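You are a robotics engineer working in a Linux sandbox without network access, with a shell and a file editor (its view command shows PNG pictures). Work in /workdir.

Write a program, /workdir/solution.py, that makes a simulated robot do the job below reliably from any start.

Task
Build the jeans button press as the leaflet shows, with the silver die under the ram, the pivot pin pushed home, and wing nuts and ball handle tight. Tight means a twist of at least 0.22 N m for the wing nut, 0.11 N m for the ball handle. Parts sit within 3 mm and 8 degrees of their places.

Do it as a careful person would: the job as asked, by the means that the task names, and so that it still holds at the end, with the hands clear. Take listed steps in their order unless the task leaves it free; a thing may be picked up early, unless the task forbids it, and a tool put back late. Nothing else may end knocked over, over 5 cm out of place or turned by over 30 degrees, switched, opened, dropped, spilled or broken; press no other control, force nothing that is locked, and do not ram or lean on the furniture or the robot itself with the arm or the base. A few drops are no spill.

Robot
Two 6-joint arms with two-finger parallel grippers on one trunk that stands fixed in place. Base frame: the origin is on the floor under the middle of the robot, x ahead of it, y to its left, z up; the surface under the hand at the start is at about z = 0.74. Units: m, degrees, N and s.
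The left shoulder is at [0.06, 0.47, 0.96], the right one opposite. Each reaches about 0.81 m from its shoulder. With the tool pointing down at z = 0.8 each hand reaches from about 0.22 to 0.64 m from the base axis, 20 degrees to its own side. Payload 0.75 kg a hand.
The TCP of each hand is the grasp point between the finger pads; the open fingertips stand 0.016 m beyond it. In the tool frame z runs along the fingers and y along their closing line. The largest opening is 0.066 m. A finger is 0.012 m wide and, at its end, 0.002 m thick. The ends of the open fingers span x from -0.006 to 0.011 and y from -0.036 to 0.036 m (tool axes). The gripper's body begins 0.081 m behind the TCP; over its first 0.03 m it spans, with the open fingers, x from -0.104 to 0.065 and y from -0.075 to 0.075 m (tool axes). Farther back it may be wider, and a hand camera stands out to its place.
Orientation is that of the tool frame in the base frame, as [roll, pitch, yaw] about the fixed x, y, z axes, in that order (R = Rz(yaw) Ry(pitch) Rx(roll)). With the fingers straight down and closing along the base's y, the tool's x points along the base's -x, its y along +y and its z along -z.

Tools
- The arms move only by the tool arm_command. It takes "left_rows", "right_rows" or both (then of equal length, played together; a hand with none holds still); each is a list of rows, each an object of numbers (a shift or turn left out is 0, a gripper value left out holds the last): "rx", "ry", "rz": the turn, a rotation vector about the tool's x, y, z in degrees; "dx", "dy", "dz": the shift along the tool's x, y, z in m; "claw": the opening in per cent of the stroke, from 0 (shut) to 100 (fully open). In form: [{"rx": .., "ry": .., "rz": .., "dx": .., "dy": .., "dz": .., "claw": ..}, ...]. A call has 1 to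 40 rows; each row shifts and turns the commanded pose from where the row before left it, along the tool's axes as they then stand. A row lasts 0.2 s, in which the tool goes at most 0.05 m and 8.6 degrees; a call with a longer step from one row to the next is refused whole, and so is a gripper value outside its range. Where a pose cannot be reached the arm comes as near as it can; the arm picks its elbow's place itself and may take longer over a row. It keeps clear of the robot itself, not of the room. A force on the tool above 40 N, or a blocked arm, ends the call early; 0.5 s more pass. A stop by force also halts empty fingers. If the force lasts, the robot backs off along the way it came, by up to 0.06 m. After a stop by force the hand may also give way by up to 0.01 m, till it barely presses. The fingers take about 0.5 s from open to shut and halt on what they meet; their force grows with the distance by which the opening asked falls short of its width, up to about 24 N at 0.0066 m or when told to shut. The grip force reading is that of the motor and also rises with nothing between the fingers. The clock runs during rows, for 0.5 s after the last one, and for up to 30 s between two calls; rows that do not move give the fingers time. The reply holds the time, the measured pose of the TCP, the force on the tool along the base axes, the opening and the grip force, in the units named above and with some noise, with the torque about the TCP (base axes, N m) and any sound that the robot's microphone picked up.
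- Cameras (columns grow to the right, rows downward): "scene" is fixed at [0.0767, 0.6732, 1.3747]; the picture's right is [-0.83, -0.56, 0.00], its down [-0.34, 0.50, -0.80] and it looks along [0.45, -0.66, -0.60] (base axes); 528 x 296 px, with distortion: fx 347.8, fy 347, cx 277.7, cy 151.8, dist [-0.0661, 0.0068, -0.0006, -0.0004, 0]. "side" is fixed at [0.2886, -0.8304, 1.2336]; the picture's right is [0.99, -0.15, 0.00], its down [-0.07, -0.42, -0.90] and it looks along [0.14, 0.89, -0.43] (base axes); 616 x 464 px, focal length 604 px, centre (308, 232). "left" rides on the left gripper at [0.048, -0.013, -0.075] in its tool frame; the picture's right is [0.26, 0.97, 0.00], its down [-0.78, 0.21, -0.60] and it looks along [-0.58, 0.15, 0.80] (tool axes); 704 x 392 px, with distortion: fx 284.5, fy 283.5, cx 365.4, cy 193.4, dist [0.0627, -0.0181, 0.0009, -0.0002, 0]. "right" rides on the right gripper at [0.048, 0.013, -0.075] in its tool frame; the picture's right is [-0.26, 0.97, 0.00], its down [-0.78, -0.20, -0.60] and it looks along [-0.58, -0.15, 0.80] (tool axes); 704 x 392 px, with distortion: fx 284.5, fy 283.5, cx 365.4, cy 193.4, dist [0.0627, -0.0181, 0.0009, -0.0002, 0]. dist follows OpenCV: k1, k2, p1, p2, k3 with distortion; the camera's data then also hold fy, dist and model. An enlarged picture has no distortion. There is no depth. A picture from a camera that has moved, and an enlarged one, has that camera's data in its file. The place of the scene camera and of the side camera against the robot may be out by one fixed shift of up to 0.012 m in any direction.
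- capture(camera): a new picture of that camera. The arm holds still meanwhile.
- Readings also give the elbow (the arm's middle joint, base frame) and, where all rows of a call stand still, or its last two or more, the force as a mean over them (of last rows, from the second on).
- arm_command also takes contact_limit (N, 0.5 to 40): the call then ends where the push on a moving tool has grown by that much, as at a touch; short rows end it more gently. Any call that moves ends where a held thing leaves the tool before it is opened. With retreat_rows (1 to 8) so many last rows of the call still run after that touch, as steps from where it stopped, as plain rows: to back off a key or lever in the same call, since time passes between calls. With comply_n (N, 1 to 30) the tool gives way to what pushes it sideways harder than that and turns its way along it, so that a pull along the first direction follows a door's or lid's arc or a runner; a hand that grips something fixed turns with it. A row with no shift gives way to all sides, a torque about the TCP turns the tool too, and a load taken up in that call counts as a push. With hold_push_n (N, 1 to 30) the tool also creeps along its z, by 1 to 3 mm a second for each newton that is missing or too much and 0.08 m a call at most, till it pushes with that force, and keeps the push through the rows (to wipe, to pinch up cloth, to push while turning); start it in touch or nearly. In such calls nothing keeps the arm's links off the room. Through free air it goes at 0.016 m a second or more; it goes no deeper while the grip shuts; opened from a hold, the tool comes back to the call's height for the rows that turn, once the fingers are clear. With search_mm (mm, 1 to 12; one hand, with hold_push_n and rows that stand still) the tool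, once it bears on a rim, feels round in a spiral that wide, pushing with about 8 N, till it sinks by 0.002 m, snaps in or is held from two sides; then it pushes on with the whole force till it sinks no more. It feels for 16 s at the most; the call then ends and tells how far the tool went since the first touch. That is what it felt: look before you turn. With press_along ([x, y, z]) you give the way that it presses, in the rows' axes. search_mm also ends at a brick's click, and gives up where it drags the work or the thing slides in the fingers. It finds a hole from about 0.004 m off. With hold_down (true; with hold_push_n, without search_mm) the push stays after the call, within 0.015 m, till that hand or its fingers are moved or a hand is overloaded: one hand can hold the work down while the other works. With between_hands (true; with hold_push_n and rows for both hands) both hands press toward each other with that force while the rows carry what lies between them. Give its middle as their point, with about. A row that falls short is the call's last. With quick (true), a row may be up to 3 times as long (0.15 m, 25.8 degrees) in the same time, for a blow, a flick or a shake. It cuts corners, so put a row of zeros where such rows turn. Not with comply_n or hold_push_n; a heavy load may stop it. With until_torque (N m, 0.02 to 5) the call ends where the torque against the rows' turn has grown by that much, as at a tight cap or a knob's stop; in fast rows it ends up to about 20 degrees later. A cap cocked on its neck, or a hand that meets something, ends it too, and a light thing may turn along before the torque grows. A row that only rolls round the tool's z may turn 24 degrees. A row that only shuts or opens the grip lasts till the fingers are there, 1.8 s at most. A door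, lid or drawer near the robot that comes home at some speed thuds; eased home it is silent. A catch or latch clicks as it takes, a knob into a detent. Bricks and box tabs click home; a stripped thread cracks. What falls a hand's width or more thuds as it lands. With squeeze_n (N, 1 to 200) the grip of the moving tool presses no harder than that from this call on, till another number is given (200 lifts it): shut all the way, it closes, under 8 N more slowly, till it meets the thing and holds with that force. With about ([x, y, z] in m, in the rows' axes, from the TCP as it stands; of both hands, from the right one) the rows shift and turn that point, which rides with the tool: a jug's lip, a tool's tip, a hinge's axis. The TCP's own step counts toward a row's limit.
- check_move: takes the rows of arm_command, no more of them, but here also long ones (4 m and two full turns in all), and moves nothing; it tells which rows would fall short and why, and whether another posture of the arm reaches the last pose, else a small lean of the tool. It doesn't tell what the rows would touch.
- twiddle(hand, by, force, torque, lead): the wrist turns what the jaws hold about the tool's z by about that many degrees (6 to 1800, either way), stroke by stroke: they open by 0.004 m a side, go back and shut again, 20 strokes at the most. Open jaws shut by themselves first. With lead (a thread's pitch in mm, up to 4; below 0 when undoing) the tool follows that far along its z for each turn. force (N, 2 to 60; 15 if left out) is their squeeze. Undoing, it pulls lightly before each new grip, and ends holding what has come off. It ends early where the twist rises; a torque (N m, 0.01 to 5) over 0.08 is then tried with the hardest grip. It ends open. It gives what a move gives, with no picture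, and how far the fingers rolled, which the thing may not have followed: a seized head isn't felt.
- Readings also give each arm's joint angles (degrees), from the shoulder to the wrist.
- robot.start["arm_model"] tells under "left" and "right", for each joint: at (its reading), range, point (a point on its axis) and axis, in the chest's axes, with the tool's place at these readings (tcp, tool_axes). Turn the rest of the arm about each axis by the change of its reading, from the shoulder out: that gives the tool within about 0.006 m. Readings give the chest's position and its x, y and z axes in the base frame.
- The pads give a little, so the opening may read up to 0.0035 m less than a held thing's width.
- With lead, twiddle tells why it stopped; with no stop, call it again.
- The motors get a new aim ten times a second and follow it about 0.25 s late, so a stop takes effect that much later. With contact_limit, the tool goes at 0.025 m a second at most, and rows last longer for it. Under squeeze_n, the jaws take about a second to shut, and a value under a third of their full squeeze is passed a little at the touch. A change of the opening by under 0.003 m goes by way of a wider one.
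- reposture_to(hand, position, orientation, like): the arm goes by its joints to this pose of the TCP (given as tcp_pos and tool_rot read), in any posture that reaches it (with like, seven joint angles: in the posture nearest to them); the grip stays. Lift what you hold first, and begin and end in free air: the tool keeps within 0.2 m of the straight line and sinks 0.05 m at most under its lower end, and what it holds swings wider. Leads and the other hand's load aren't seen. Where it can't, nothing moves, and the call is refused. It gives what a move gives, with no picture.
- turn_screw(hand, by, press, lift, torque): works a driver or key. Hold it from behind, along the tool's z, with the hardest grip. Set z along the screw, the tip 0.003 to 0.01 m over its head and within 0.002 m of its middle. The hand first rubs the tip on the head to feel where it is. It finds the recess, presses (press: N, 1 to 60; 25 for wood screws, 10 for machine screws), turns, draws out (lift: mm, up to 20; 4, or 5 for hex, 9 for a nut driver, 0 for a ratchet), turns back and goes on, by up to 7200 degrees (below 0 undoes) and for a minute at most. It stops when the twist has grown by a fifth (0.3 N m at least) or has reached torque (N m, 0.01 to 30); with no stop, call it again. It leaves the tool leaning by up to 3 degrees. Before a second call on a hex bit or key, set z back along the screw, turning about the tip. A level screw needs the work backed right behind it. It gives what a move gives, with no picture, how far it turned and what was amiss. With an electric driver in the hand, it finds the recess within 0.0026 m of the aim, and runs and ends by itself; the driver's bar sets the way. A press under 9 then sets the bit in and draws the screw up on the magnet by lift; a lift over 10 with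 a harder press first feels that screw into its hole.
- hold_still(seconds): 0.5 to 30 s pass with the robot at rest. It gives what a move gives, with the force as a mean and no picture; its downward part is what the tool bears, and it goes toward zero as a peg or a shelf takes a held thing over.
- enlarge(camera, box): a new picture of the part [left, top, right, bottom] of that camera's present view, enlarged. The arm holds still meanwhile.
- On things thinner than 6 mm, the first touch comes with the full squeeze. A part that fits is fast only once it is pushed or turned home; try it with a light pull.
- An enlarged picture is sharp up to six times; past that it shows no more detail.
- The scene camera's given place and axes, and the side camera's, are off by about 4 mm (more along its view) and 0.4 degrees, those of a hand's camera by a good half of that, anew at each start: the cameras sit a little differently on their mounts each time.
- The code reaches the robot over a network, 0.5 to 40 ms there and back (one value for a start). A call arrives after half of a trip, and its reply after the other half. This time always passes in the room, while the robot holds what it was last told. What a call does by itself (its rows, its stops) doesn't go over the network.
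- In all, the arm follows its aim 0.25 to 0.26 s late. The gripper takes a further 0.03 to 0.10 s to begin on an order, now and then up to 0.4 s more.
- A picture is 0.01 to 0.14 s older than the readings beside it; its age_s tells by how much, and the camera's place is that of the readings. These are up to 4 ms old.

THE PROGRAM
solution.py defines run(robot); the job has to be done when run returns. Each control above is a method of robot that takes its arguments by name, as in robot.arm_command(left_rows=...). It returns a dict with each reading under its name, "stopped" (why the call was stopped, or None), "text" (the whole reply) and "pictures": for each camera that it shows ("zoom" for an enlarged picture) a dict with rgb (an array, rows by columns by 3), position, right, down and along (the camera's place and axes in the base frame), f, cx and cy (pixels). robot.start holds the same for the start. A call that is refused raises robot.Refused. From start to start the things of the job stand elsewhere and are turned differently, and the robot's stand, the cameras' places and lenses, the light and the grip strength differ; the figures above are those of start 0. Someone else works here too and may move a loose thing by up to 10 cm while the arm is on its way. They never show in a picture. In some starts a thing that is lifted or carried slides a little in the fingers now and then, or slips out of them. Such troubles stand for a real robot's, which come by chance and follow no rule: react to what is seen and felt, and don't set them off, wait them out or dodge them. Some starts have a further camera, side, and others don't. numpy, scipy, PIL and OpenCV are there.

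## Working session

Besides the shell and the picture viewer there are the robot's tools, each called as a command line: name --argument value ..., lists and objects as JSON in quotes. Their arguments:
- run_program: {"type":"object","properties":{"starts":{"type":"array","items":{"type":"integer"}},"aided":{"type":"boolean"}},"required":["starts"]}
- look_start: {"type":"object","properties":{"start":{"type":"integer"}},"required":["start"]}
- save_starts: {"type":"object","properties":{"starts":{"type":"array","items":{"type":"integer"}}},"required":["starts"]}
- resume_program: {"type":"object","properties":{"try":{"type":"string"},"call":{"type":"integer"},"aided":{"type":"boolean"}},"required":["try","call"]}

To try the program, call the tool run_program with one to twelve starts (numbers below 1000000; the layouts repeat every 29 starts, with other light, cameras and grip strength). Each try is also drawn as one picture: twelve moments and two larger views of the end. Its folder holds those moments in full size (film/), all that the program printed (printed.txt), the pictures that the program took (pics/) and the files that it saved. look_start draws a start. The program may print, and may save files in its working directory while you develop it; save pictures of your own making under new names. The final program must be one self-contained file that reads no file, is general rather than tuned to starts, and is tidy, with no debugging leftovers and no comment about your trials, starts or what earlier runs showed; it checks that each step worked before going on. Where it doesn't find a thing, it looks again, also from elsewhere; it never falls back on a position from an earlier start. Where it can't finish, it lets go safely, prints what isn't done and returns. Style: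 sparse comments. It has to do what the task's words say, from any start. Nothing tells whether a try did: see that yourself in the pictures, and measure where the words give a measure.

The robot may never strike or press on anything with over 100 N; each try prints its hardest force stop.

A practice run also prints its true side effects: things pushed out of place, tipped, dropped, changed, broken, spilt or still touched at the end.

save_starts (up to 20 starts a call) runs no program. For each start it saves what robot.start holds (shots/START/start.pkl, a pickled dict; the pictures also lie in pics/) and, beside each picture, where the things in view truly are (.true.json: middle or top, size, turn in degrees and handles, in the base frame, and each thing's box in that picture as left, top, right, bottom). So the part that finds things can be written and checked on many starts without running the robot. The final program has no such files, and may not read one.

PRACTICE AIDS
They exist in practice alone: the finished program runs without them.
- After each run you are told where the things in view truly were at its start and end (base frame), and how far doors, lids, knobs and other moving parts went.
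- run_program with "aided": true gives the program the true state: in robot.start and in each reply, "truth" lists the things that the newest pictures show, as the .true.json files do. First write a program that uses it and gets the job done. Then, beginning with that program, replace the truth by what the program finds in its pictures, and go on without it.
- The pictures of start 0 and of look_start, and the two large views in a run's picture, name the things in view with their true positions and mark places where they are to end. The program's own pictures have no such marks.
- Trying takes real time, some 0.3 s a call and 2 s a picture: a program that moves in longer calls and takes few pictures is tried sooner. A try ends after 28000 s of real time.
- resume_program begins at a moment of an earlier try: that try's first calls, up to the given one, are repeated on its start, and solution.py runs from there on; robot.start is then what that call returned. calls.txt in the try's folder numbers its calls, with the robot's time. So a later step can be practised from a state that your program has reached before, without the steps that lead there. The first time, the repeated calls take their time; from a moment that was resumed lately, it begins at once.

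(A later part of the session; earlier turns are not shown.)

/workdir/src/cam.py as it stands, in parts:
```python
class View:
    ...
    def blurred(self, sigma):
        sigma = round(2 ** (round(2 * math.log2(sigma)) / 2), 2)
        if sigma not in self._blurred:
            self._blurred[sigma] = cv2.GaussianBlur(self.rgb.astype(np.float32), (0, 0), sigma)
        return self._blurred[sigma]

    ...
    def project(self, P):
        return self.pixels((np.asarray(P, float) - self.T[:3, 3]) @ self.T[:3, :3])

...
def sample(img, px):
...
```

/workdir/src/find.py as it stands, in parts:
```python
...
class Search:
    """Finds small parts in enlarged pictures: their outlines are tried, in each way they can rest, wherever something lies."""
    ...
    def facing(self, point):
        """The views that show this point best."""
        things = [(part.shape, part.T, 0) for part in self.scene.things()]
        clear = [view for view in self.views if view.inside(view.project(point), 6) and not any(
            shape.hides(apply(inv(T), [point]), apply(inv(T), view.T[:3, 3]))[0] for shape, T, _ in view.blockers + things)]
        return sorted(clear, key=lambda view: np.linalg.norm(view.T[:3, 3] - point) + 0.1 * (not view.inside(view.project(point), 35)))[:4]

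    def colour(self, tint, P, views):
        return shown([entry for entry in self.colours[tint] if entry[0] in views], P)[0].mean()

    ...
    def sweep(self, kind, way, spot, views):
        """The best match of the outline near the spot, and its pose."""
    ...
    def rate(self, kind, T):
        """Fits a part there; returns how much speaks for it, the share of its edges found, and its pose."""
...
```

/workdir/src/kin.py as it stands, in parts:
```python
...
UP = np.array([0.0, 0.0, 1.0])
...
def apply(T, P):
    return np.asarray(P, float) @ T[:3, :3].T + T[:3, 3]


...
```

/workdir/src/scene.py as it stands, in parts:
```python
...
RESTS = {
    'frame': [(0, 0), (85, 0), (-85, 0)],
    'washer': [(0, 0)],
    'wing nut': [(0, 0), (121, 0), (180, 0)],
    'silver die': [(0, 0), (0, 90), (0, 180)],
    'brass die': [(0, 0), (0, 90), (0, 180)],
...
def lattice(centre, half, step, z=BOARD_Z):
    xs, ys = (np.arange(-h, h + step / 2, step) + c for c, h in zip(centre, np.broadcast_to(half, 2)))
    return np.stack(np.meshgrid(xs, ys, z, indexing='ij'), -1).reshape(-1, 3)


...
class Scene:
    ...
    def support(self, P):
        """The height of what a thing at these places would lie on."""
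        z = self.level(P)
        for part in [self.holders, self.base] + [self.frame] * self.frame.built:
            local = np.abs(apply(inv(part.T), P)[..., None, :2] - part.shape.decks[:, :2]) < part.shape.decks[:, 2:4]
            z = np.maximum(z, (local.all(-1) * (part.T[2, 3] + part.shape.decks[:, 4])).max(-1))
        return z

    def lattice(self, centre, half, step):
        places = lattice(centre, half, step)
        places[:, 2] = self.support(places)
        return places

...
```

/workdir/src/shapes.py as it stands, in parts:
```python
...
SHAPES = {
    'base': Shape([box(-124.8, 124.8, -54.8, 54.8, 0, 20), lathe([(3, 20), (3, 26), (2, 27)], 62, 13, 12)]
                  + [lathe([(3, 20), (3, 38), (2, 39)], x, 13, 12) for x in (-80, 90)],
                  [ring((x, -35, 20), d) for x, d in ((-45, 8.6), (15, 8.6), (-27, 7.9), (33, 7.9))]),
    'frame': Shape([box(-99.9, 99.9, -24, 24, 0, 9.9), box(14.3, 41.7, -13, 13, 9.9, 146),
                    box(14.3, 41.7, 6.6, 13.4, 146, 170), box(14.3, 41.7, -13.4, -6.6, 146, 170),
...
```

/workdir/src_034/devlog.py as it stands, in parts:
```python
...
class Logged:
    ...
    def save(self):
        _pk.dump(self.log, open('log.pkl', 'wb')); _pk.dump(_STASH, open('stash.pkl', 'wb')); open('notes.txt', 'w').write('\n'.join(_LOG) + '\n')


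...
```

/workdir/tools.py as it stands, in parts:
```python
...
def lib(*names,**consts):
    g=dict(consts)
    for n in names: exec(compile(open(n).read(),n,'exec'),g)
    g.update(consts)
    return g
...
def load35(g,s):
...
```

```bash
cd /workdir; cat src/plan.py src/devlog.py
```

```text
class Hold:
    """One way to have a part in the fingers; G is the part's pose in the tool's frame."""

    def __init__(self, arm, kind, grip, pitch, flip):
        centre, axis, width, depth, self.price = grip
        y = unit(axis)
        z = rot(y * pitch) @ ((0, 1, 0) if y[2] else -UP)
        R = np.column_stack([np.cross(y * flip, z), y * flip, z])
        self.G = inv(pose(R, (centre - R @ (3.2, 0, 16.5 - depth)) / 1000))
        self.arm, self.kind, self.grip, self.pitch, self.flip = arm, kind, grip, pitch, flip
        self.centre, self.width = np.divide(centre, 1000), width / 1000
        self.corners = np.vstack([fingers(round(width) + 6).corners, palm(-arm.sign).corners])

    def fits(self):
        own, shut = apply(self.G, SHAPES[self.kind].skin), fingers(round(self.width * 1000) + 3)
        return min(shape.gap(own + (0, 0, back)).min() for shape in (shut, palm(-self.arm.sign)) for back in (0, 0.01, 0.025)) > 0

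    def entry(self):
        """How far back the fingers are clear of the part."""
        own = apply(self.G, SHAPES[self.kind].skin)
        return max(0.04, 0.028 - own[np.abs(own[:, :2]).max(1) < 0.04, 2].min())


def holds(arm, kind):
    pitches = range(-170 if kind in ('frame', 'lever') else 0, 181, 10)
    return [Hold(arm, kind, grip, pitch * DEG, flip) for grip in GRIPS[kind] for pitch in pitches for flip in (1, -1)]


def strain(arm, T, near=None):
    """How awkward one pose or many are for fine work; about 1 near a limit."""
    q, stretch, spare = arm.solve(T, near)
    bend, rise = np.abs(q[..., 4]), T[..., 2, 2]
    cost = ((np.maximum(np.maximum(stretch - 0.54, 0.27 - stretch), 0) / 0.045) ** 2 + (np.maximum(30 * DEG - bend, 0) / (18 * DEG)) ** 2
            + (np.maximum(14 * DEG - spare, 0) / (10 * DEG)) ** 2 + 0.5 * (1 + rise) + 0.05 * q[..., 3] ** 2)
    return np.where((bend < 5 * DEG) | (spare < 1 * DEG) | (stretch > 0.595) | (stretch < 0.16) | (rise > 0.2), np.inf, cost)


class Stance:
    """The arm with a hold on a part that lies at P: it comes along its fingers and leaves by rise, or the other way round."""

    def __init__(self, hold, P, rise, slack):
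        self.hold, self.P, self.rise, self.opening = hold, P, rise, hold.width + 2 * slack
        self.T = P @ inv(hold.G)
        self.entry, self.lifted = shifted(self.T, -self.T[:3, 2] * hold.entry), shifted(self.T, rise)
        self.q = hold.arm.solve(self.T)[0]
        self.q_entry, self.q_lifted = (hold.arm.ik(T, self.q) for T in (self.entry, self.lifted))
        self.q_over = self.q_lifted
        if hold.kind == 'frame' and self.q_lifted is not None:
            self.q_lifted, self.q_over = (hold.arm.turned_to(self.q[:3] - (0, lean, rise[2] / Chain.FORE - 1.2 * lean), self.T[:3, :3], self.q)
                                          for lean in (0, 2 * DEG))

    def widen(self, lying):
        """Opens the fingers so far that they pass a part that lies askew; False if they cannot."""
        own = apply(inv(self.T) @ lying, SHAPES[self.hold.kind].skin)
        while self.opening < STROKE - 0.002:
            if min(fingers(round(self.opening * 1000)).gap(own + (0, 0, back)).min() for back in (0, 0.008, 0.02)) > 0.003:
                return True
            self.opening += 0.003
        return False

    def price(self, space):
        """What narrow gaps and an awkward way in or out cost."""
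        hold = self.hold
        if not hold.fits or any(q is None or np.abs(q - self.q).max() > 0.8 for q in (self.q_entry, self.q_lifted, self.q_over)):
            return math.inf
        gap = space.forearm(self.q)
        for T, opening in ((self.T, self.opening), (self.T, hold.width), (self.entry, self.opening),
                           (between(self.T, self.entry, 0.4), self.opening), (self.lifted, hold.width)):
            gap = min(gap, space.gap(T, opening))
            if gap < 0.0003:
                return math.inf
        toil = max(hold.arm.toil(self.q, (hold.kind, hold.G)) - 0.92, 0)
        return 1.5 * (max(0.006 - gap, 0) / 0.005) ** 2 + 0.3 * min(float(strain(hold.arm, self.lifted, self.q)), 10) + 4 * toil


class Station:
    """A place where a part is picked up or put down: the poses that will do, and the cost of each hold on each."""

    def __init__(self, P, rise, spins, slack, price=0.0, seat=None):
        self.P, self.rise, self.slack, self.price, self.seat = P, np.asarray(rise, float), slack, price, seat
        self.poses = [P @ pose(rot_z(2 * math.pi * k / spins)) for k in range(spins)]
        self.prices, self.plain = [0.0] * spins, spins
        self.stances = {}

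    def loosen(self, askew=False):
        """Adds grips that are a little high; with askew also those that turn the lever as the fingers shut."""
        for height in (0.0015, 0.003):
            self.poses += [shifted(P, UP * height) for P in self.poses[:self.plain]]
            self.prices += [0.8 + 500 * height] * self.plain
        centre = apply(self.P, np.divide(GRIPS['lever'][0][0], 1000))
        for yaw, roll, height in itertools.product((0, -15, 15, -25, 25, -35, 35, -45, 45) * askew, (0, -8, 8, -16, 16, -24, 24), (0, 2)):
            P = turned(turned(self.P, centre, self.P[:3, 0] * roll * DEG), centre, UP * yaw * DEG)
            self.poses.append(shifted(P, UP * (height + abs(roll) / 10) / 1000))
            self.prices.append(1 + (yaw / 25) ** 2 + (roll / 14) ** 2 + height)
        return self

    def rate(self, grips, spaces):
        self.spaces, self.costs = spaces, []
        for arm, group in itertools.groupby(grips, lambda hold: hold.arm):
            group = list(group)
            T = np.array(self.poses)[None] @ np.array([inv(hold.G) for hold in group])[:, None]
            cost = strain(arm, T) + np.array([hold.price for hold in group])[:, None] + self.prices
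            lowest = (T[..., 2, :3] @ np.array([hold.corners.T for hold in group])).min(-1) + T[..., 2, 3]
            cost[lowest < spaces[arm].scene.level(self.P[:3, 3])] = np.inf
            if self.seat:
                ray = T[..., :3, :3] @ unit((0, 0, 0.012) - arm.lens[:3, 3])
                cost += 0.8 * (1 - np.abs(ray @ unit(self.rise)))
            self.costs.append(cost)
        self.costs = np.vstack(self.costs)
        return self

    def check(self, grips, h):
        """Checks the cheapest pose for a hold against the room; returns its stance if that had been done before."""
        k, hold = int(self.costs[h].argmin()), grips[h]
        if (h, k) in self.stances:
            return self.stances[h, k]
        space = self.spaces[hold.arm]
        stance = self.stances[h, k] = Stance(hold, self.poses[k], self.rise, self.slack)
        if k >= 3 * self.plain and not (stance.widen(self.P) and space.gap_of(SHAPES[hold.kind], stance.P, False) > 0.004):
            self.costs[h, k] = math.inf
        else:
            self.costs[h, k] += stance.price(space)
        if self.seat and self.costs[h, k] < math.inf:
            self.costs[h, k] += self.seat(stance, space)
        return None


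def cheapest_chain(stations, grips, fewest, most):
    """The cost of the best way from the first station to the last in so many legs, and its first pick and put."""
    least = np.array([station.costs.min(1) for station in stations])
    prices, last = np.array([station.price for station in stations]), len(stations) - 1
    no_first_put, no_pick = np.zeros(least.shape), np.zeros(least.shape)

    @functools.lru_cache(None)
    def linked(source, goal, h):
        hold, ends = grips[h], (stations[source].check(grips, h).q_lifted, stations[goal].check(grips, h).q_over)
        return hold.kind != 'frame' or stations[source].spaces[hold.arm].carry(*ends, hold, hold.G) is not None

    while True:
        spent, layers = np.r_[0, np.full(last, np.inf)], []
        for legs in range(1, most + 1):
            picked = spent[:, None] + least + no_pick
            put = picked.min(0) + least + prices[:, None] + (no_first_put if legs == 1 else 0)
            layers.append((put[last].min() if legs >= fewest else math.inf, picked.argmin(0), put.argmin(1)))
            spent = np.r_[np.inf, put[1:last].min(1), np.inf]
        count = int(np.argmin([layer[0] for layer in layers]))
        if layers[count][0] == math.inf:
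            return math.inf, None, None
        chain, k = [], last
        for _, source, hold in layers[count::-1]:
            chain.insert(0, (source[hold[k]], k, hold[k]))
            k = chain[0][0]
        ends = [(last, chain[-1][2])] + [(k, h) for *both, h in chain for k in both]
        unchecked = next(((k, h) for k, h in ends if stations[k].check(grips, h) is None), None)
        if unchecked:
            least[unchecked] = stations[unchecked[0]].costs[unchecked[1]].min()
            continue
        source, goal, h = next((leg for leg in chain[::-1] if not linked(*leg)), (None,) * 3)
        if source is None:
            return (layers[count][0], *(stations[k].check(grips, chain[0][2]) for k in chain[0][:2]))
        (no_pick[source] if source else no_first_put[goal])[h] = math.inf


def free_stations(scene, kind, space):
    """Stations on free parts of the board at which a part can be put down to be gripped anew."""
    shape, found = SHAPES[kind], []
    taken = cKDTree(space.points[:, :2])
    for way, price in PAUSES[kind]:
        count = 1 if way == (0, 0) and kind not in SPINS else 18
        for yaw in np.arange(count) * 2 * math.pi / count:
            P = scene.rest(kind, way, yaw, scene.board.T[:3, 3])
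            foot = apply(P, shape.skin)[:, :2]
            foot = foot[np.unique(np.round(foot / 0.008), axis=0, return_index=True)[1]]
            for xs, ys in itertools.product(*CELLS):
                places = np.array(list(itertools.product(xs, ys))) / 100
                room = np.minimum(taken.query(foot + places[:, None], distance_upper_bound=0.05)[0].min(1), 0.05)
                room[np.any(np.abs(foot + places[:, None] - scene.board.T[:2, 3]) > (0.205, 0.335), (1, 2))] = 0
                if room.max() > 0.014:
                    station = Station(shifted(P, (*places[room.argmax()], 0)), UP * LIFT, SPINS.get(kind, 12 if count > 1 else 24),
                                      0.005, 2.5 + price + 0.012 / room.max())
                    found.append(station.loosen() if price > 2 else station)
    return found


def plan_transfer(scene, arms, part, goal, coming=None):
    """The first pick and put on a part's way to the goal station, and whether that put is the last.

    With coming, the points of what is yet to be built: the move that gets the part out from behind it, or None if it can stay.
    """
    points = scene.points(part)
    now = {arm: Space(scene, arm, points) for arm in arms}
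    later = now if coming is None else {arm: Space(scene, arm, np.vstack([points, coming])) for arm in arms}
    grips = [hold for arm in arms for hold in holds(arm, part.kind)]

    def start(spaces):
        return Station(part.T, UP * LIFT, SPINS.get(part.kind, 24), 0.005).loosen(part.kind == 'lever').rate(grips, spaces)

    first = start(later)
    cost, pick, put = cheapest_chain([first, goal.rate(grips, later)], grips, 1, 1)
    if cost > 5.5:
        pauses = [station.rate(grips, later) for station in free_stations(scene, part.kind, later[arms[0]])]
        cost, pick, put = cheapest_chain([first] + pauses + [goal], grips, 1, 3)
        if coming is not None:
            sooner, pick, put = cheapest_chain([start(now)] + pauses + [goal], grips, 2, 3)
            note('stage?', part.kind, cost, sooner)
            if sooner < cost - 0.2:
                return pick, put, False
    if coming is not None:
        return None
    if pick is None:
        raise Setback('no way to grip the ' + part.kind)
    note('plan', part.kind, pick.hold.arm.side, pick.hold.grip[:2], round(pick.hold.pitch / DEG), pick.hold.flip, cost, put in goal.stances.values())
    return pick, put, put in goal.stances.values()


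ARC = 6 * DEG
SPREAD = 0.044


def arc(space, T, q, S, opening, steps, margin=0.003):
    """Joint waypoints that take the tool from T round the z axis of S as far as there is room; clockwise for steps above 0."""
    path = []
    for k in range(1, abs(steps) + 1):
        U = turned(T, S[:3, 3], -S[:3, 2] * math.copysign(k * ARC, steps))
        before, q = q, space.arm.ik(U, q, 0.59)
        if q is None or np.abs(q - before).max() > 0.4 or abs(q[4]) < 14 * DEG or min(space.gap(U, opening), space.forearm(q)) < margin:
            break
        path.append(q)
    return path


class Orbit:
    """An arc round a screw's axis along which an arm can turn the part with one hold: from the spin high down to low."""

    def __init__(self, hold, high, path, price):
        self.hold, self.high, self.low, self.path, self.price = hold, high, high - ARC * (len(path) - 1), path, price

    def pose(self, S, spin):
        return S @ pose(rot_z(spin)) @ inv(self.hold.G)

    def joints(self, S, spin):
        return self.hold.arm.solve(self.pose(S, spin), self.path[int(np.clip((self.high - spin) / ARC, 0, len(self.path) - 1))])[0]

    def way(self, S, start, end, skew=np.zeros(3)):
        shares = np.linspace(0, 1, 2 + int(abs(end - start) / ARC))[1:]
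        return [self.joints(shifted(S, skew * share), start + (end - start) * share) for share in shares]

    def stroke(self, wings, firm):
        """Where a stroke begins on wings at this spin (or None), and how far it turns them.

        The fingers grip the hub up to 20 degrees off the wings and their tips at 90; a firm stroke needs the angles between.
        """
        if wings is None:
            return self.high, self.high - self.low
        least, most = np.radians((0, 76) if firm else (-20, 98))
        ahead = (wings - self.high - least) % math.pi + least
        start, ahead = (self.high, ahead) if ahead < most else (self.high - (math.pi + least - ahead), least)
        gain = start - self.low + (ahead - 25 * DEG) * (ahead < 25 * DEG if firm else 25 * DEG < ahead < 70 * DEG)
        return start, (min(gain, 50 * DEG) if firm else gain) if start - self.low > 2 * ARC else -math.inf


def orbits(spaces, kind, S):
    found = []
    spaces = [Space(space.scene, space.arm, space.points[space.points[:, 2] > S[2, 3] + 0.009]) for space in spaces]
    for space, pitch, flip in itertools.product(spaces, (12, 18, 24, 30, 37, 45, 55), (1, -1)):
        hold = Hold(space.arm, kind, GRIPS[kind][kind == 'wing nut'], pitch * DEG, flip)
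        poses = np.array([S @ pose(rot_z(-k * ARC)) @ inv(hold.G) for k in range(60)])
        cost, (q, stretch, spare) = strain(space.arm, poses), space.arm.solve(poses)
        _, far, left = space.arm.solve(poses @ pose(None, (0, 0, -0.035)))
        cost[(stretch > 0.587) | (far > 0.594) | (np.minimum(spare, left) < 4 * DEG)] = np.inf
        cost += [c < 4 and 4 * max(1.4 - 200 * min(space.gap(T, SPREAD), space.forearm(j)), 0) ** 2 for c, T, j in zip(cost, poses, q)]
        for limit in (1.5, 4):
            linked = (np.abs(q - np.roll(q, -1, 0)).max(1) < 0.3) & (cost < limit) & np.roll(cost < limit, -1)
            for first in np.flatnonzero(linked & ~np.roll(linked, 1)):
                k = (first + np.arange(min(np.argmin(np.roll(linked, -first)), 30) + 1)) % 60
                if len(k) > 5:
                    found.append(Orbit(hold, -first * ARC, q[k], cost[k].mean() + 0.3 * cost[k].max() + 0.03 * max(pitch - 24, 0)))
    return found


def best_stroke(choices, current, wings, firm):
    """The orbit and the start of the stroke that gains most."""
    def worth(orbit):
        return (orbit.stroke(wings, firm)[1] + 0.5 * (orbit.high - orbit.low) * (not firm)) / DEG - 8 * orbit.price + 45 * (orbit is current)

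    orbit = max(choices, key=worth, default=None)
    if orbit is None or worth(orbit) == -math.inf:
        raise Setback('no way to turn the part')
    return orbit, orbit.stroke(wings, firm)[0]


def plan_pinch(spaces, frame, short):
    """An arm and a pose, in the frame's axes, whose fingers span the pin's head and the far cheek beside the pin's tip."""
    options = []
    for space, pitch, flip in itertools.product(spaces, range(-90, 91, 10), (1, -1)):
        out = rot_y(pitch * DEG) @ UP
        y = unit(5 * out + (0, 46, 0)) * flip
        z = -unit(out - y * (out @ y))
        R = np.column_stack([np.cross(y, z), y, z])
        local = pose(R, ((28, -9.5 - 250 * short, 158.2) + 3.5 * out - R @ (3.2, 0, 16.5)) / 1000)
        T = frame @ local
        q = space.arm.ik(shifted(T, -T[:3, 2] * 0.04), space.arm.solve(T)[0])
        if q is not None and min(space.gap(T, STROKE), space.forearm(q)) > 0.001:
            options.append((float(strain(space.arm, T)), space.arm, local, q))
    if min([math.inf] + [option[0] for option in options]) == math.inf:
        raise Setback('no way to push the pin')
    return min(options, key=lambda option: option[0])[1:]


import pickle as _pk, time as _tm, traceback as _tb
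_LOG = []


def note(*a):
    _LOG.append(f'[{ROBOT.n}] ' + ' '.join(np.array2string(x, precision=1, suppress_small=True, max_line_width=200) if isinstance(x, np.ndarray) else f'{x:.3g}' if isinstance(x, float) else str(x) for x in a))


_STASH = []


def stash(**k):
    _STASH.append(dict(k, n=ROBOT.n))


_seen0 = Arm._seen
def _seen1(self, picture):
    v = _seen0(self, picture); v.n = ROBOT.n
    return v
Arm._seen = _seen1

NAMES = {'press base': 'base', 'press frame': 'frame', 'button die': 'silver die', 'rivet die': 'brass die', 'eyelet die': 'black die', 'return spring': 'spring', 'press ram': 'ram', 'press lever': 'lever', 'pivot pin': 'pin', 'ball handle': 'ball', 'washer': 'washer', 'wing nut': 'wing nut'}


def tell(*kinds):
    """true places relative to the base, in the frame's axes (mm)"""
    b = ROBOT.known.get('press base')
    if not b: return
    for t in ROBOT.truth or []:
        if NAMES.get(t['name']) in kinds and np.abs(np.subtract(t['centre'], b['centre'])[:2] / (.06, .13)).max() < 1:
            d = (np.array(t['centre']) - b['centre']) * 1e3
            d = rot_z(-np.radians(b['yaw'])) @ d - (5, 13, 1)
            note('   TRUE', NAMES[t['name']], d, 'yaw', t['yaw'] - b['yaw'], 'tilt', t.get('tilt'), '| base', np.array(b['centre']) * 1e3, b['yaw'])


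def checkpoint(b, name):
    S = dict(n=ROBOT.n, arms=[{k: v for k, v in a.__dict__.items() if k not in ('robot', 'chain', 'held', 'hold')} for a in b.arms],
             held=[a.held and (b.scene.parts.index(a.held[0]), a.held[1], (a.hold.kind, a.hold.grip, a.hold.pitch, a.hold.flip)) for a in b.arms],
             parts=[{k: v for k, v in p.__dict__.items() if k != 'shape'} for p in [b.scene.board, b.scene.holders, b.scene.base] + b.scene.parts],
             start=ROBOT.start0, known=ROBOT.known)
    _pk.dump(S, open(f'state_{name}.pkl', 'wb')); note('checkpoint', name)


def restore(robot, path):
    S = _pk.load(open(path, 'rb')); now = robot.start
    robot.start = robot.start0 = S['start']; robot.known = S['known']; robot.n = S['n']
    b = Builder(robot)
    for a, d, h in zip(b.arms, S['arms'], S['held']):
        a.__dict__.update(d); a.held = h and (b.scene.parts[h[0]], h[1]); a.hold = h and Hold(a, *h[2])
    for p, d in zip([b.scene.board, b.scene.holders, b.scene.base] + b.scene.parts, S['parts']): p.__dict__.update(d)
    return b


class Logged:
    def __init__(self, robot):
        self._r = robot; self.start = self.start0 = robot.start; self.Refused = robot.Refused; self.log = []; self.n = 0
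        self.log.append((0, 'start', {}, self._slim(robot.start))); self.truth = robot.start.get('truth'); self.clock = 0
        self.known = {t['name']: t for t in self.truth or []}; self.all = list(self.truth or []); self.last = None
    def _slim(self, r):
        o = {k: v for k, v in r.items() if k != 'pictures'}
        o['pictures'] = {k: {a: b for a, b in p.items() if a != 'rgb'} for k, p in r.get('pictures', {}).items()}
        return o
    def __getattr__(self, name):
        f = getattr(self._r, name)
        def call(**kw):
            r = f(**kw)
            self.n += 1
            self.log.append((self.n, name, kw, self._slim(r)))
            if 'truth' in r and r.get('pictures'):
                self.truth = r['truth']; self.known.update({t['name']: t for t in self.truth}); self.all += self.truth
            self.clock = r.get('clock', self.clock)
            if 'left_force' in r: self.last = r
            extra = [l for l in r['text'].split('\n') if l and not l.startswith(('clock', 'left_', 'right_', 'chest', 'left j', 'right j', 'truth'))] if 'clock' in r else []
            if extra or r.get('stopped'): note('   >>', name, r.get('stopped'), ' | '.join(extra)[:400])
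            return r
        return call
    def save(self):
        _pk.dump(self.log, open('log.pkl', 'wb')); _pk.dump(_STASH, open('stash.pkl', 'wb')); open('notes.txt', 'w').write('\n'.join(_LOG) + '\n')


def run(robot):
    global ROBOT
    ROBOT = Logged(robot)
    try: main(ROBOT)
    except Exception: note(_tb.format_exc()); print(_tb.format_exc()[-600:])
    finally:
        note('cpu', _tm.process_time(), 'clock', ROBOT.clock); ROBOT.save()
```

```bash
cd /workdir; cat src/cam.py; cat f1.py f3.py exp/e27.py exp/e26.py exp/e25.py tools.py
```

```text
class View:
    """A picture with its lens; T takes camera coordinates to the world."""

    def __init__(self, pic):
        self.rgb = np.asarray(pic['rgb'])
        self.h, self.w = self.rgb.shape[:2]
        self.f = np.array([pic['f'], pic.get('fy', pic['f'])], float)
        self.c = np.array([pic['cx'], pic['cy']], float) - 0.5
        self.dist = np.array(pic.get('dist', [0] * 5), float)
        u, _, vt = np.linalg.svd(np.column_stack([pic['right'], pic['down'], pic['along']]))
        self.told = pose(u @ vt, pic['position'])
        self.T = self.told.copy()
        self.blockers, self.grey = [], np.full(3, 110.0)
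        self._blurred = {}

    def blurred(self, sigma):
        sigma = round(2 ** (round(2 * math.log2(sigma)) / 2), 2)
        if sigma not in self._blurred:
            self._blurred[sigma] = cv2.GaussianBlur(self.rgb.astype(np.float32), (0, 0), sigma)
        return self._blurred[sigma]

    def _warp(self, n):
        k1, k2, p1, p2, k3 = self.dist
        x, y = n[..., 0], n[..., 1]
        r = np.minimum(x * x + y * y, 2.6)
        g = 1 + r * (k1 + r * (k2 + r * k3))
        return np.stack([x * g + 2 * p1 * x * y + p2 * (r + 2 * x * x),
                         y * g + p1 * (r + 2 * y * y) + 2 * p2 * x * y], -1)

    def pixels(self, C):
        n = C[..., :2] / np.maximum(C[..., 2:], 1e-4)
        return (self._warp(n) if self.dist.any() else n) * self.f + self.c

    def project(self, P):
        return self.pixels((np.asarray(P, float) - self.T[:3, 3]) @ self.T[:3, :3])

    def normalised(self, px):
        d = (np.asarray(px, float) - self.c) / self.f
        n = d
        for _ in range(8 if self.dist.any() else 0):
            n = n + d - self._warp(n)
        return np.concatenate([n, np.ones_like(n[..., :1])], -1)

    def on_level(self, px, z):
        d = self.normalised(px) @ self.T[:3, :3].T
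        return self.T[:3, 3] + d * ((z - self.T[2, 3]) / np.minimum(d[..., 2:], -1e-6))

    def inside(self, px, margin=0):
        return ((px[..., 0] >= margin) & (px[..., 0] <= self.w - 1 - margin)
                & (px[..., 1] >= margin) & (px[..., 1] <= self.h - 1 - margin))


def sample(img, px):
    px = np.asarray(px, np.float32)
    flat = px.reshape(-1, 2)
    pad = -len(flat) % 256
    flat = np.concatenate([flat, np.zeros((pad, 2), np.float32)]).reshape(-1, 256, 2)
    if not len(flat):
        return np.zeros(px.shape[:-1] + img.shape[2:], img.dtype)
    out = cv2.remap(img, flat, None, cv2.INTER_LINEAR, borderMode=cv2.BORDER_REPLICATE)
    out = out.reshape((-1,) + img.shape[2:])
    return out[:len(out) - pad].reshape(px.shape[:-1] + img.shape[2:])


def grid_marks(view, sigma=1.0):
    """Points on thin pale lines over an even grey ground, and the lines' directions."""
    col = cv2.GaussianBlur(view.rgb.astype(np.float32), (0, 0), sigma)
    g = np.log(col.mean(2) + 8)
    xx, yy = cv2.Sobel(g, -1, 2, 0, ksize=3) / 4, cv2.Sobel(g, -1, 0, 2, ksize=3) / 4
    xy = cv2.Sobel(g, -1, 1, 1, ksize=3) / 4
    strength = np.hypot((xx - yy) / 2, xy) - (xx + yy) / 2
    a, b = cv2.GaussianBlur((yy - xx) / 2, (0, 0), 2), cv2.GaussianBlur(-xy, (0, 0), 2)
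    v, u = np.nonzero((strength > 0.008) & (np.hypot(a, b) > 0.0018))
    angle = np.arctan2(b[v, u], a[v, u]) / 2
    n = np.column_stack([np.cos(angle), np.sin(angle)])
    p = np.column_stack([u, v]).astype(float)
    lo, mid, hi = sample(strength, p - n), strength[v, u], sample(strength, p + n)
    keep = (mid > lo) & (mid >= hi) & view.inside(p, 5)
    p, n = p[keep], n[keep]
    p = p + n * (0.5 * (lo - hi) / np.minimum(lo - 2 * mid + hi, -1e-9))[keep, None]
    one, two, top = sample(col, p - 3.5 * sigma * n), sample(col, p + 3.5 * sigma * n), sample(col, p)
    level = one.mean(1) + 5
    keep = ((np.abs(one - two).max(1) < 0.1 * level) & (np.ptp(one, axis=1) < 0.42 * level)
            & (one[:, 0] < 1.17 * one[:, 2]) & (level > 35) & (level < 215) & (top.mean(1) < 1.6 * level))
    return p[keep], np.column_stack([-n[keep, 1], n[keep, 0]])


def ground_colours(view):
    p, t = grid_marks(view)
    colours = sample(view.blurred(1), p + 3.5 * t[:, ::-1] * (1, -1))
    return colours[colours.mean(1) > 65]


def level_by_grid(view, p, t, R):
    """Turns R till the marks' directions run along the world's x and y."""
    n = np.cross(view.normalised(p), view.normalised(p + t))
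    n /= np.linalg.norm(n, axis=1, keepdims=True)
    for width in (0.2, 0.14, 0.1, 0.07, 0.05, 0.04, 0.03, 0.03):
        m = n @ R.T
        axis = (np.abs(m[:, 1]) < np.abs(m[:, 0])).astype(int)
        r = m[np.arange(len(m)), axis]
        J = np.cross(m, np.eye(3)[axis])
        w = 1 / (1 + (r / width) ** 2) ** 2
        R = rot(-np.linalg.solve((J.T * w) @ J + 0.5 * np.eye(3), J.T @ (w * r))) @ R
    return R, 1 - axis, np.abs(r) < 0.09


def grid_residuals(T, rays, across, focal):
    """Distance in pixels of each mark from the nearest grid line, and its change with the pose."""
    d = rays @ T[:3, :3].T
    hit = T[:3, 3] + d * ((BOARD_Z - T[2, 3]) / np.minimum(d[:, 2:], -1e-3))
    i = np.arange(len(d))
    line = np.round(hit[i, across] / GRID) * GRID
    foot = hit.copy()
    foot[i, across] = line
    arm = foot - T[:3, 3]
    n = np.cross(arm, np.eye(3)[1 - across])
    n /= np.linalg.norm(n, axis=1, keepdims=True)
    dist = np.linalg.norm(arm, axis=1)
    e = d / np.linalg.norm(d, axis=1, keepdims=True)
    r = focal * np.sum(n * e, 1)
    J = focal * np.hstack([n / dist[:, None], np.cross(e, n)])
    spacing = focal * GRID * np.abs(n[i, across]) / dist
    return r, J, spacing


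def nudge(T, x):
    return pose(rot(x[3:]) @ T[:3, :3], T[:3, 3] + x[:3])


def fit_grid(view, T, spread=0.1):
    """The camera's pose over the board's grid, up to whole squares, and its information matrix."""
    p, t = grid_marks(view)
    ray = view.normalised(p) @ T[:3, :3].T
    keep = ray[:, 2] < -0.35 * np.linalg.norm(ray, axis=1)
    p, t = p[keep], t[keep]
    if len(p) < 200:
        return None
    R, across, good = level_by_grid(view, p, t, T[:3, :3])
    rays, across = view.normalised(p[good]), across[good]
    if min(np.sum(across == 0), np.sum(across == 1)) < 60:
        return None
    d = rays @ R.T
    slope = d[:, :2] / -d[:, 2:]
    centre = np.median(slope, 0)
    weight = np.exp(-np.sum((slope - centre) ** 2, 1) / (2 * (0.07 / (T[2, 3] - BOARD_Z)) ** 2))
    heights = (T[2, 3] - BOARD_Z) * np.exp(np.linspace(-spread, spread, 41))
    sums = [np.exp(2j * np.pi / GRID * np.outer(heights, slope[across == k, k])) @ weight[across == k] for k in (0, 1)]
    best = np.argmax(np.abs(sums[0]) + np.abs(sums[1]))
    place = np.array([-np.angle(sums[k][best]) * GRID / (2 * np.pi) for k in (0, 1)])
    T = pose(R, [*place, BOARD_Z + heights[best]])
    apart = np.linalg.norm(slope - centre, axis=1) * heights[best]
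    for radius, width in ((0.06, 0.2), (0.08, 0.15), (0.12, 0.12), (0.18, 0.1), (0.3, 0.06), (0.5, 0.04), (0.5, 0.03)):
        r, J, spacing = grid_residuals(T, rays, across, view.f[0])
        scale = np.maximum(width * spacing, 0.4) if radius < 0.3 else np.clip(width * spacing, 0.4, 1.0)
        w = (spacing > 6) / (1 + (r / scale) ** 2) ** 2 / (1 + (apart / radius) ** 6)
        H = (J.T * w) @ J
        T = nudge(T, -np.linalg.solve(H + np.diag([1e3] * 3 + [3e3] * 3), J.T @ (w * r)))
    r, J, spacing = grid_residuals(T, rays, across, view.f[0])
    near = (np.abs(r) < 0.8) & (spacing > 6)
    if min(np.sum(near & (across == k)) for k in (0, 1)) < 60 or near.sum() < 0.55 * np.sum(spacing > 6):
        return None
    return T, H
"""calibrate the 035 surveys, cache the result"""
from tools import *
import time
np.set_printoptions(precision=1,suppress=True,legacy='1.25')
def note(*a): print('  ',*a)
g=lib(*[f'src/{n}.py' for n in 'kin cam shapes fit arm scene plan find'.split()],note=note); globals().update(g)
for s in map(int,sys.argv[1:]):
    t=time.time(); d=f'runs/035_start{s}'
    arms,views,truth,start=survey_views(g,d)
    Ts=[]
    for a in arms.values():
        own=[v for v in views if v.arm is a]; a.calibrate(own)
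        Ts.append(find_base([a.locate(v) for v in own if v.dist.any()]))
    a.shift(*np.round((Ts[0]-Ts[1])[:2,3]/GRID)*GRID); [v.arm.locate(v) for v in views]
    sc=Scene(); sc.base.T=Ts[0]; wide=[v for v in views if v.dist.any()]
    sc.board.T=sc.holders.T=find_board(wide,Ts[0][:3,3])
    print(s,[len(a.sightings) for a in arms.values()],'tie',np.round((Ts[0]-Ts[1])[:3,3]*1e3,1),'grey',[np.round(a.grey) for a in arms.values()],'board',np.round((sc.board.T-Ts[0])[:3,3]*1e3,1),round(time.time()-t,1))
    off=(Ts[0][:3,3]-[t for t in truth if t['name']=='press base'][0]['centre'])*(1,1,0)
    for p,n in ((sc.frame,'press frame'),(sc.parts[10],'press lever')):
        t=time.time(); p.T=find_tinted(sc,views,p); tr=[t for t in truth if t['name']==n][0]
        print('  ',n,None if p.T is None else (np.round((p.centre-off-tr['centre'])*1e3,1),round(np.degrees(wrap(np.arctan2(p.T[1,0],p.T[0,0])-np.radians(tr['yaw']))),1),round(np.degrees(np.arccos(p.T[2,2])),1),tr['tilt']),round(time.time()-t,1))
    pickle.dump(dict(arms={k:(a.errors,a.lens,a.bias,a.grey) for k,a in arms.items()},off=off,parts=[p.T for p in (sc.board,sc.base,sc.frame,sc.parts[10])]),open(f'tmp/cal35_{s}.pkl','wb'))
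from tools import *
import time
np.set_printoptions(precision=1,suppress=True,legacy='1.25')
V=os.environ.get('V')
NOTES=[]
def note(*a): NOTES.append(a)
ST={}; SP=[]
def stash(**k):
    ST.update(k)
    if 'spot' in k: SP.append(k['spot'])
g=lib(*[f'src/{n}.py' for n in 'kin cam shapes fit arm scene plan find'.split()],note=note,stash=stash); globals().update(g)
NAMES = {'press frame': 'frame', 'button die': 'silver die', 'rivet die': 'brass die', 'eyelet die': 'black die', 'return spring': 'spring', 'press ram': 'ram', 'press lever': 'lever', 'pivot pin': 'pin', 'ball handle': 'ball', 'washer': 'washer', 'wing nut': 'wing nut'}
for s in map(int,sys.argv[1:]):
    arms,views,truth,sc=load35(g,s); t=time.time(); NOTES.clear(); SP.clear()
    for p in (sc.frame,sc.parts[10]): p.T=None
    for p in (sc.frame,sc.parts[10]): p.T=find_tinted(sc,views,p)
    t1=time.time()
    Search(sc,[v for v in views if not v.dist.any()]).find([p for p in sc.parts if p.T is None])
    print('START',s,len(SP),round(t1-t,1),round(time.time()-t1,1))
    for t_ in truth:
        k=NAMES.get(t_['name'])
        if not k: continue
        ps=[p for p in sc.parts if p.kind==k and p.T is not None]
        p=min(ps,key=lambda p:np.linalg.norm(p.centre-t_['centre']),default=None)
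        d=p and (p.centre-t_['centre'])*1e3; tilt=p and np.degrees(np.arccos(np.clip(p.T[2,2],-1,1)))
        bad=p is None or np.linalg.norm(d)>2.5 or (k!='pin' and abs(tilt-t_['tilt'])>4)
        n=[n for n in NOTES if p and n[0]=='found' and np.allclose(n[2],p.centre*1e3)]
        if bad or V or (n and (n[0][3]<.25 or (n[0][5] and [o for o in n[0][5] if o[0]!=k and o[1]>n[0][3]-.12]))):
            print('  BAD' if bad else '   ok',k,d,p and round(tilt),t_['tilt'],n and (round(n[0][3],2),round(n[0][4],2),n[0][5]))
            if bad:
                for sp in SP:
                    if np.linalg.norm((sp[0]-t_['centre'])[:2])<.025: print('      spot',(sp[0]-t_['centre'])*1e3,sp[1],round(sp[2],2),[(a,round(b,2)) for a,b in sp[3][:6]])

SURVEY = ((-0.18, 0.34, 0), (-0.05, 0.38, 0), (0.1, 0.33, 0), (0.1, 0.07, 0), (-0.16, 0.04, 0), (-0.08, 0.12, 100), (-0.02, 0.2, -110))
HALVES = ((20, 0, 372, 196), (332, 0, 684, 196))

def survey_pose(arm, x, y, spin):
    point = np.array([x, y, BOARD_Z])
    for slant, yaw, distance in itertools.product((12, 20, 28, 36, 44), (0, 15, 30), (0.31, 0.35, 0.39)):
        T = arm.facing(point, distance, -yaw * DEG * arm.sign, slant * DEG, spin * DEG * arm.sign)
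        q = arm.ik(T, reach=0.58)
        if q is not None and T[2, 3] > 0.97:
            return q

def main(robot):
    b = Builder(robot)
    for arm in b.arms:
        arm.resync()
        arm.drive([b.parking(arm)]); arm.parked = True
    views = [View(p) for p in list(robot.start['pictures'].values()) + [robot.capture(camera='scene')['pictures']['scene']]]
    score, T = spot_base(views); c = T[:3, 3]
    note(score, c)
    for arm in b.arms:
        for x, y, spin in SURVEY:
            q = survey_pose(arm, c[0] + x, c[1] + y * arm.sign, spin)
            if q is None: continue
            arm.drive([q], pace=0.045, rest=True)
            arm.look(); [arm.enlarged(h) for h in HALVES]
        arm.drive([b.parking(arm)], pace=0.045)


def mount(b, k):
    part, seat = b.scene.parts[k], b.seats[k]
    if part.T is None: return
    note('=====', part.kind, ROBOT.clock)
    b.insert(part, seat)
    if part.kind in TIGHT:
        checkpoint(b, f'{k}in'); b.screw(part, seat)
    if part.kind == 'pin':
        checkpoint(b, f'{k}in'); b.push_home(part, seat)
    checkpoint(b, str(k))


def main(robot):
    b = setup(robot); sc = b.scene
    checkpoint(b, 'survey')
    lost = [p for p in sc.parts[1:3] if p.T is None]
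    for p in lost:
        o = sc.parts[1].T; p.T = shifted(o, (0, -0.05 if o[1, 3] > sc.board.T[1, 3] + .07 else 0.05, 0))
    for k in [-1] + list(range(13)):
        try:
            mount(b, k) if k >= 0 else b.stage()
        except Exception:
            note('FAILED', k, _tb.format_exc()[-500:]); print('FAILED', k, _tb.format_exc().splitlines()[-1][:80])
            if k in (0, 9, 10): return
            for a in b.arms:
                if a.parked: continue
                a.resync()
                if a.held:
                    a.slide(shifted(a.tool, UP * 0.04), pace=0.01); p = a.held[0]
                    b.go(a, b.parking(a)); a.jaws(0.06); a.held = None; p.T = None
                else:
                    a.jaws(a.width + 0.01); a.slide(shifted(a.tool, -a.tool[:3, 2] * 0.03), pace=0.01)
    for a in b.arms: b.go(a, b.parking(a))


def main(robot):
    now = robot.start
    path, k = ('031_start7/state_3in', 3) if now['clock'] < 500 else ('030_start2/state_12in', 12)
    b = restore(robot, '/workdir/runs/' + path + '.pkl')
    for a in b.arms: a.take(now)
    part, seat = b.scene.parts[k], b.seats[k]
    b.screw(part, seat)
    checkpoint(b, str(k))
    if k == 12:
        TIGHT['ball'] = 0.4
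        b.screw(part, seat)
import pickle,glob,json,sys,os
import numpy as np
from PIL import Image
def lib(*names,**consts):
    g=dict(consts)
    for n in names: exec(compile(open(n).read(),n,'exec'),g)
    g.update(consts)
    return g
def load_run(d):
    log=pickle.load(open(d+'/log.pkl','rb'))
    files=sorted([f for f in glob.glob(d+'/pics/*.png') if not os.path.basename(f).startswith('000')],key=lambda f:int(os.path.basename(f).split('_')[0]))
    files=files[len(files)-sum(len(e[3]['pictures']) for e in log[1:]):]
    out=[];k=0;last=log[0][3]
    for n,name,kw,r in log[1:]:
        if 'left_tcp_pos' in r: last=r
        for cam,p in r['pictures'].items():
            p=dict(p); p['file']=files[k]; k+=1
            out.append(dict(n=n,cam=kw.get('camera',cam),zoom=cam=='zoom',pic=p,state=last))
    return log,out
def rgb(p):
    p=dict(p); p['rgb']=np.array(Image.open(p['file']).convert('RGB')); return p

class Fake:
    def __init__(self,start): self.start=start
def survey_views(g,d,upto=10**9):
    """arms and views of a run, with q of each picture"""
    log,out=load_run(d)
    start=dict(log[0][3]); start['pictures']={k:rgb(dict(p,file=f'{d}/pics/000_{k}.png')) for k,p in start['pictures'].items()}
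    arms={s:g['Arm'](Fake(start),s) for s in ('left','right')}
    views=[]
    for o in out:
        if o['cam'] not in arms or o['n']>upto: continue
        a=arms[o['cam']]; a.take(o['state']); v=a._seen(rgb(o['pic'])); v.zoomed=o['zoom']; v.n=o['n']; views.append(v)
    truth={}
    for e in log:
        for t in e[3].get('truth',[]): truth.setdefault((t['name'],tuple(t['centre'])),t)
    return arms,views,list(truth.values()),start

def calibrated(g,s):
    c=pickle.load(open('tmp/cal9.pkl','rb'))[s]
    arms,views,truth,start=survey_views(g,f'runs/009_start{s}')
    for a in arms.values(): a.errors=c['errors'][a.side].copy(); a.calibrated=True
    for v in views:
        v.T=v.arm.camera(v.q,v.told); v.blockers=[(v.fingers,v.arm.fk(v.q),0.0005)]
    seen=[]
    for t in truth:
        t=dict(t); t['centre']=np.array(t['centre'])+c['off']
        if not any(u['name']==t['name'] and np.linalg.norm(u['centre']-t['centre'])<.01 for u in seen): seen.append(t)
    return arms,views,seen,c['base'],start

def load35(g,s):
    c=pickle.load(open(f'tmp/cal35_{s}.pkl','rb'))
    arms,views,truth,start=survey_views(g,f'runs/035_start{s}')
    for k,a in arms.items():
        e,a.lens,a.bias,a.grey=c['arms'][k]; a.adopt(e)
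    for v in views: v.arm.locate(v)
    sc=g['Scene'](); sc.board.T,sc.base.T,sc.frame.T,sc.parts[10].T=c['parts']; sc.holders.T=sc.board.T
    seen=[]
    for t in truth:
        t=dict(t); t['centre']=np.array(t['centre'])+c['off']
        if not any(u['name']==t['name'] and np.linalg.norm(u['centre']-t['centre'])<.01 for u in seen): seen.append(t)
    return arms,views,seen,sc
```

```bash
cd /workdir; cat > f4.py <<'EOF'
"""rate at the true poses"""
from tools import *
import time
np.set_printoptions(precision=1,suppress=True,legacy='1.25')
def note(*a): pass
def stash(**k): pass
g=lib(*[f'src/{n}.py' for n in 'kin cam shapes fit arm scene plan find'.split()],note=note,stash=stash); globals().update(g)
NAMES = {'press frame': 'frame', 'button die': 'silver die', 'rivet die': 'brass die', 'eyelet die': 'black die', 'return spring': 'spring', 'press ram': 'ram', 'press lever': 'lever', 'pivot pin': 'pin', 'ball handle': 'ball', 'washer': 'washer', 'wing nut': 'wing nut'}
kinds=sys.argv[1].split(',')
for s in map(int,sys.argv[2:]):
    arms,views,truth,sc=load35(g,s)
    S=Search(sc,[v for v in views if not v.dist.any()])
    for t in truth:
        k=NAMES.get(t['name'])
        if k not in kinds: continue
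        c=t['centre']; vs=S.facing(c+UP*.004)[:3]
        out=[]
        for way in RESTS[k]:
            m,T=S.sweep(k,way,np.r_[c[:2],sc.support(c)],vs)
            r=S.rate(k,T)
            core = apply(T, np.add(CORES.get(k, (0, 0, 17)), lattice((0, 0), 3, 3, (-3, 3))) / 1000)
            out.append((way,round(m,2),round(r[0],2),round(r[1],2),(apply(r[2],SHAPES[k].middle)-c)*1e3,[round(S.colour(x,core,vs),2) for x in ('black','brass')]))
        print(s,k,len(vs),t['tilt'],round(c[2],4),out)
EOF
python f4.py washer,ball 5 6 7 8 10 2>&1 | cut -c1-420
```

```text
5 washer 3 0 0.755 [((0, 0), 0.59, 0.37, 0.84, array([-0.3, -0.2,  0.7]), [0.0, 0.0])]
5 washer 3 0 0.755 [((0, 0), 0.6, 0.36, 0.83, array([-0.2, -0. ,  0.6]), [0.0, 0.0])]
5 ball 3 0 0.763 [((0, 0), 0.53, -1, 0.69, array([-0.2,  0.2,  0.1]), [0.23, 0.0]), ((0, 69), 0.5, -1, 0.45, array([-0. ,  4. , -1.9]), [0.23, 0.0]), ((0, 180), 0.36, -1, 0.26, array([ 1.6, -1.2,  0.3]), [0.16, 0.0])]
6 washer 3 0 0.755 [((0, 0), 0.52, 0.29, 0.73, array([-0.3, -0. ,  0.3]), [0.0, 0.0])]
6 washer 3 0 0.755 [((0, 0), 0.55, 0.31, 0.76, array([-0.2, -0. ,  0.2]), [0.0, 0.0])]
6 ball 2 0 0.763 [((0, 0), 0.41, -1, 0.63, array([-0.5,  0.3,  0.1]), [0.1, 0.0]), ((0, 69), 0.43, -1, 0.46, array([ 3.5,  2.9, -2.2]), [0.13, 0.0]), ((0, 180), 0.3, -1, 0.25, array([-2.9, -1.7,  0.4]), [0.34, 0.0])]
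7 washer 3 0 0.755 [((0, 0), 0.55, 0.34, 0.81, array([-0.3,  0.2,  0.3]), [0.0, 0.0])]
7 ball 1 180 0.757 [((0, 0), 0.43, -1, 0.58, array([-1.7,  0. ,  0.3]), [0.3, 0.0]), ((0, 69), 0.44, -1, 0.65, array([ 0.4, -3.2, -2.3]), [0.3, 0.0]), ((0, 180), 0.41, -1, 0.63, array([ 0.2, -0. ,  0.4]), [0.46, 0.0])]
7 washer 3 0 0.755 [((0, 0), 0.59, 0.37, 0.84, array([-0.4,  0.1,  0.3]), [0.0, 0.0])]
8 washer 3 0 0.755 [((0, 0), 0.56, 0.35, 0.81, array([-0.3, -0. ,  0.6]), [0.0, 0.0])]
8 washer 3 0 0.755 [((0, 0), 0.6, 0.38, 0.86, array([-0.3, -0.1,  0.6]), [0.0, 0.0])]
8 ball 1 69 0.755 [((0, 0), 0.35, -1, 0.47, array([-2.7,  4.4,  2.5]), [0.16, 0.0]), ((0, 69), 0.41, -1, 0.62, array([-0.6,  0.3, -0.3]), [0.24, 0.0]), ((0, 180), 0.29, -1, 0.29, array([-0.8,  3.4,  2.4]), [0.17, 0.0])]
10 washer 3 0 0.755 [((0, 0), 0.54, 0.31, 0.75, array([-0.3, -0.4,  1. ]), [0.0, 0.0])]
10 washer 3 0 0.755 [((0, 0), 0.56, 0.33, 0.79, array([-0.1, -0.3,  0.3]), [0.0, 0.0])]
10 ball 2 0 0.757 [((0, 0), 0.5, -1, 0.77, array([ 0.7, -0.9,  0.2]), [0.12, 0.0]), ((0, 69), 0.46, -1, 0.63, array([ 4.8, -2.9, -2.2]), [0.11, 0.0]), ((0, 180), 0.37, -1, 0.53, array([ 1.9, -2.3,  0.4]), [0.14, 0.0])]
```

```bash
cd /workdir; cat > f5.py <<'EOF'
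"""crops and colours at the true poses"""
from tools import *
np.set_printoptions(precision=2,suppress=True,legacy='1.25')
def note(*a): pass
def stash(**k): pass
g=lib(*[f'src/{n}.py' for n in 'kin cam shapes fit arm scene plan find'.split()],note=note,stash=stash); globals().update(g)
NAMES = {'button die': 'silver die', 'rivet die': 'brass die', 'eyelet die': 'black die', 'return spring': 'spring', 'press ram': 'ram', 'pivot pin': 'pin', 'ball handle': 'ball', 'washer': 'washer', 'wing nut': 'wing nut'}
rows=[]
for s in map(int,sys.argv[1:]):
    arms,views,truth,sc=load35(g,s)
    S=Search(sc,[v for v in views if not v.dist.any()]); row=[]; out=[]
    for k in ('ball','black die','silver die','spring','ram','brass die','pin','wing nut'):
        t=[t for t in truth if NAMES.get(t['name'])==k][0]; c=t['centre']
        vs=S.facing(c+UP*.004)
        if not vs: row.append(np.zeros((140,140,3),np.uint8)); continue
        v=vs[0]; u=v.project(c); row.append(cv2.getRectSubPix(v.rgb,(140,140),tuple(map(float,u))))
        col=np.vstack([sample(v.blurred(1),v.project(c+lattice((0,0),.003,.003,(-.003,.003))))/v.grey for v in vs[:3]])
        out.append(f'{k} {np.median(col.mean(1)):.2f}')
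    print(s,out); rows.append(np.hstack(row))
Image.fromarray(np.vstack(rows)).save('tmp/m.png')
EOF
python f5.py 5 6 7 8 9 11 14 18
```

```text
5 ['ball 0.53', 'black die 0.17', 'silver die 2.10', 'spring 0.74', 'ram 0.71', 'brass die 0.97', 'pin 1.03', 'wing nut 1.01']
6 ['ball 0.55', 'black die 0.18', 'silver die 1.23', 'spring 1.07', 'ram 0.88', 'brass die 0.61', 'pin 1.08', 'wing nut 1.07']
7 ['ball 0.54', 'black die 0.24', 'silver die 1.49', 'spring 0.79', 'ram 0.74', 'brass die 0.87', 'pin 1.24', 'wing nut 0.89']
8 ['ball 0.52', 'black die 0.24', 'silver die 1.28', 'spring 0.57', 'ram 0.71', 'brass die 0.79', 'pin 0.95', 'wing nut 1.56']
9 ['ball 0.56', 'black die 0.34', 'silver die 2.17', 'spring 0.23', 'ram 0.69', 'brass die 1.11', 'pin 0.99', 'wing nut 1.15']
11 ['ball 0.53', 'black die 0.24', 'silver die 1.51', 'spring 0.98', 'ram 0.78', 'brass die 0.79', 'pin 1.04', 'wing nut 0.95']
14 ['ball 0.59', 'black die 0.23', 'silver die 1.39', 'spring 0.78', 'ram 1.16', 'brass die 0.66', 'pin 0.98', 'wing nut 1.00']
18 ['ball 0.59', 'black die 0.28', 'silver die 1.24', 'spring 0.39', 'ram 0.73', 'brass die 0.45', 'pin 1.20', 'wing nut 1.00']
```

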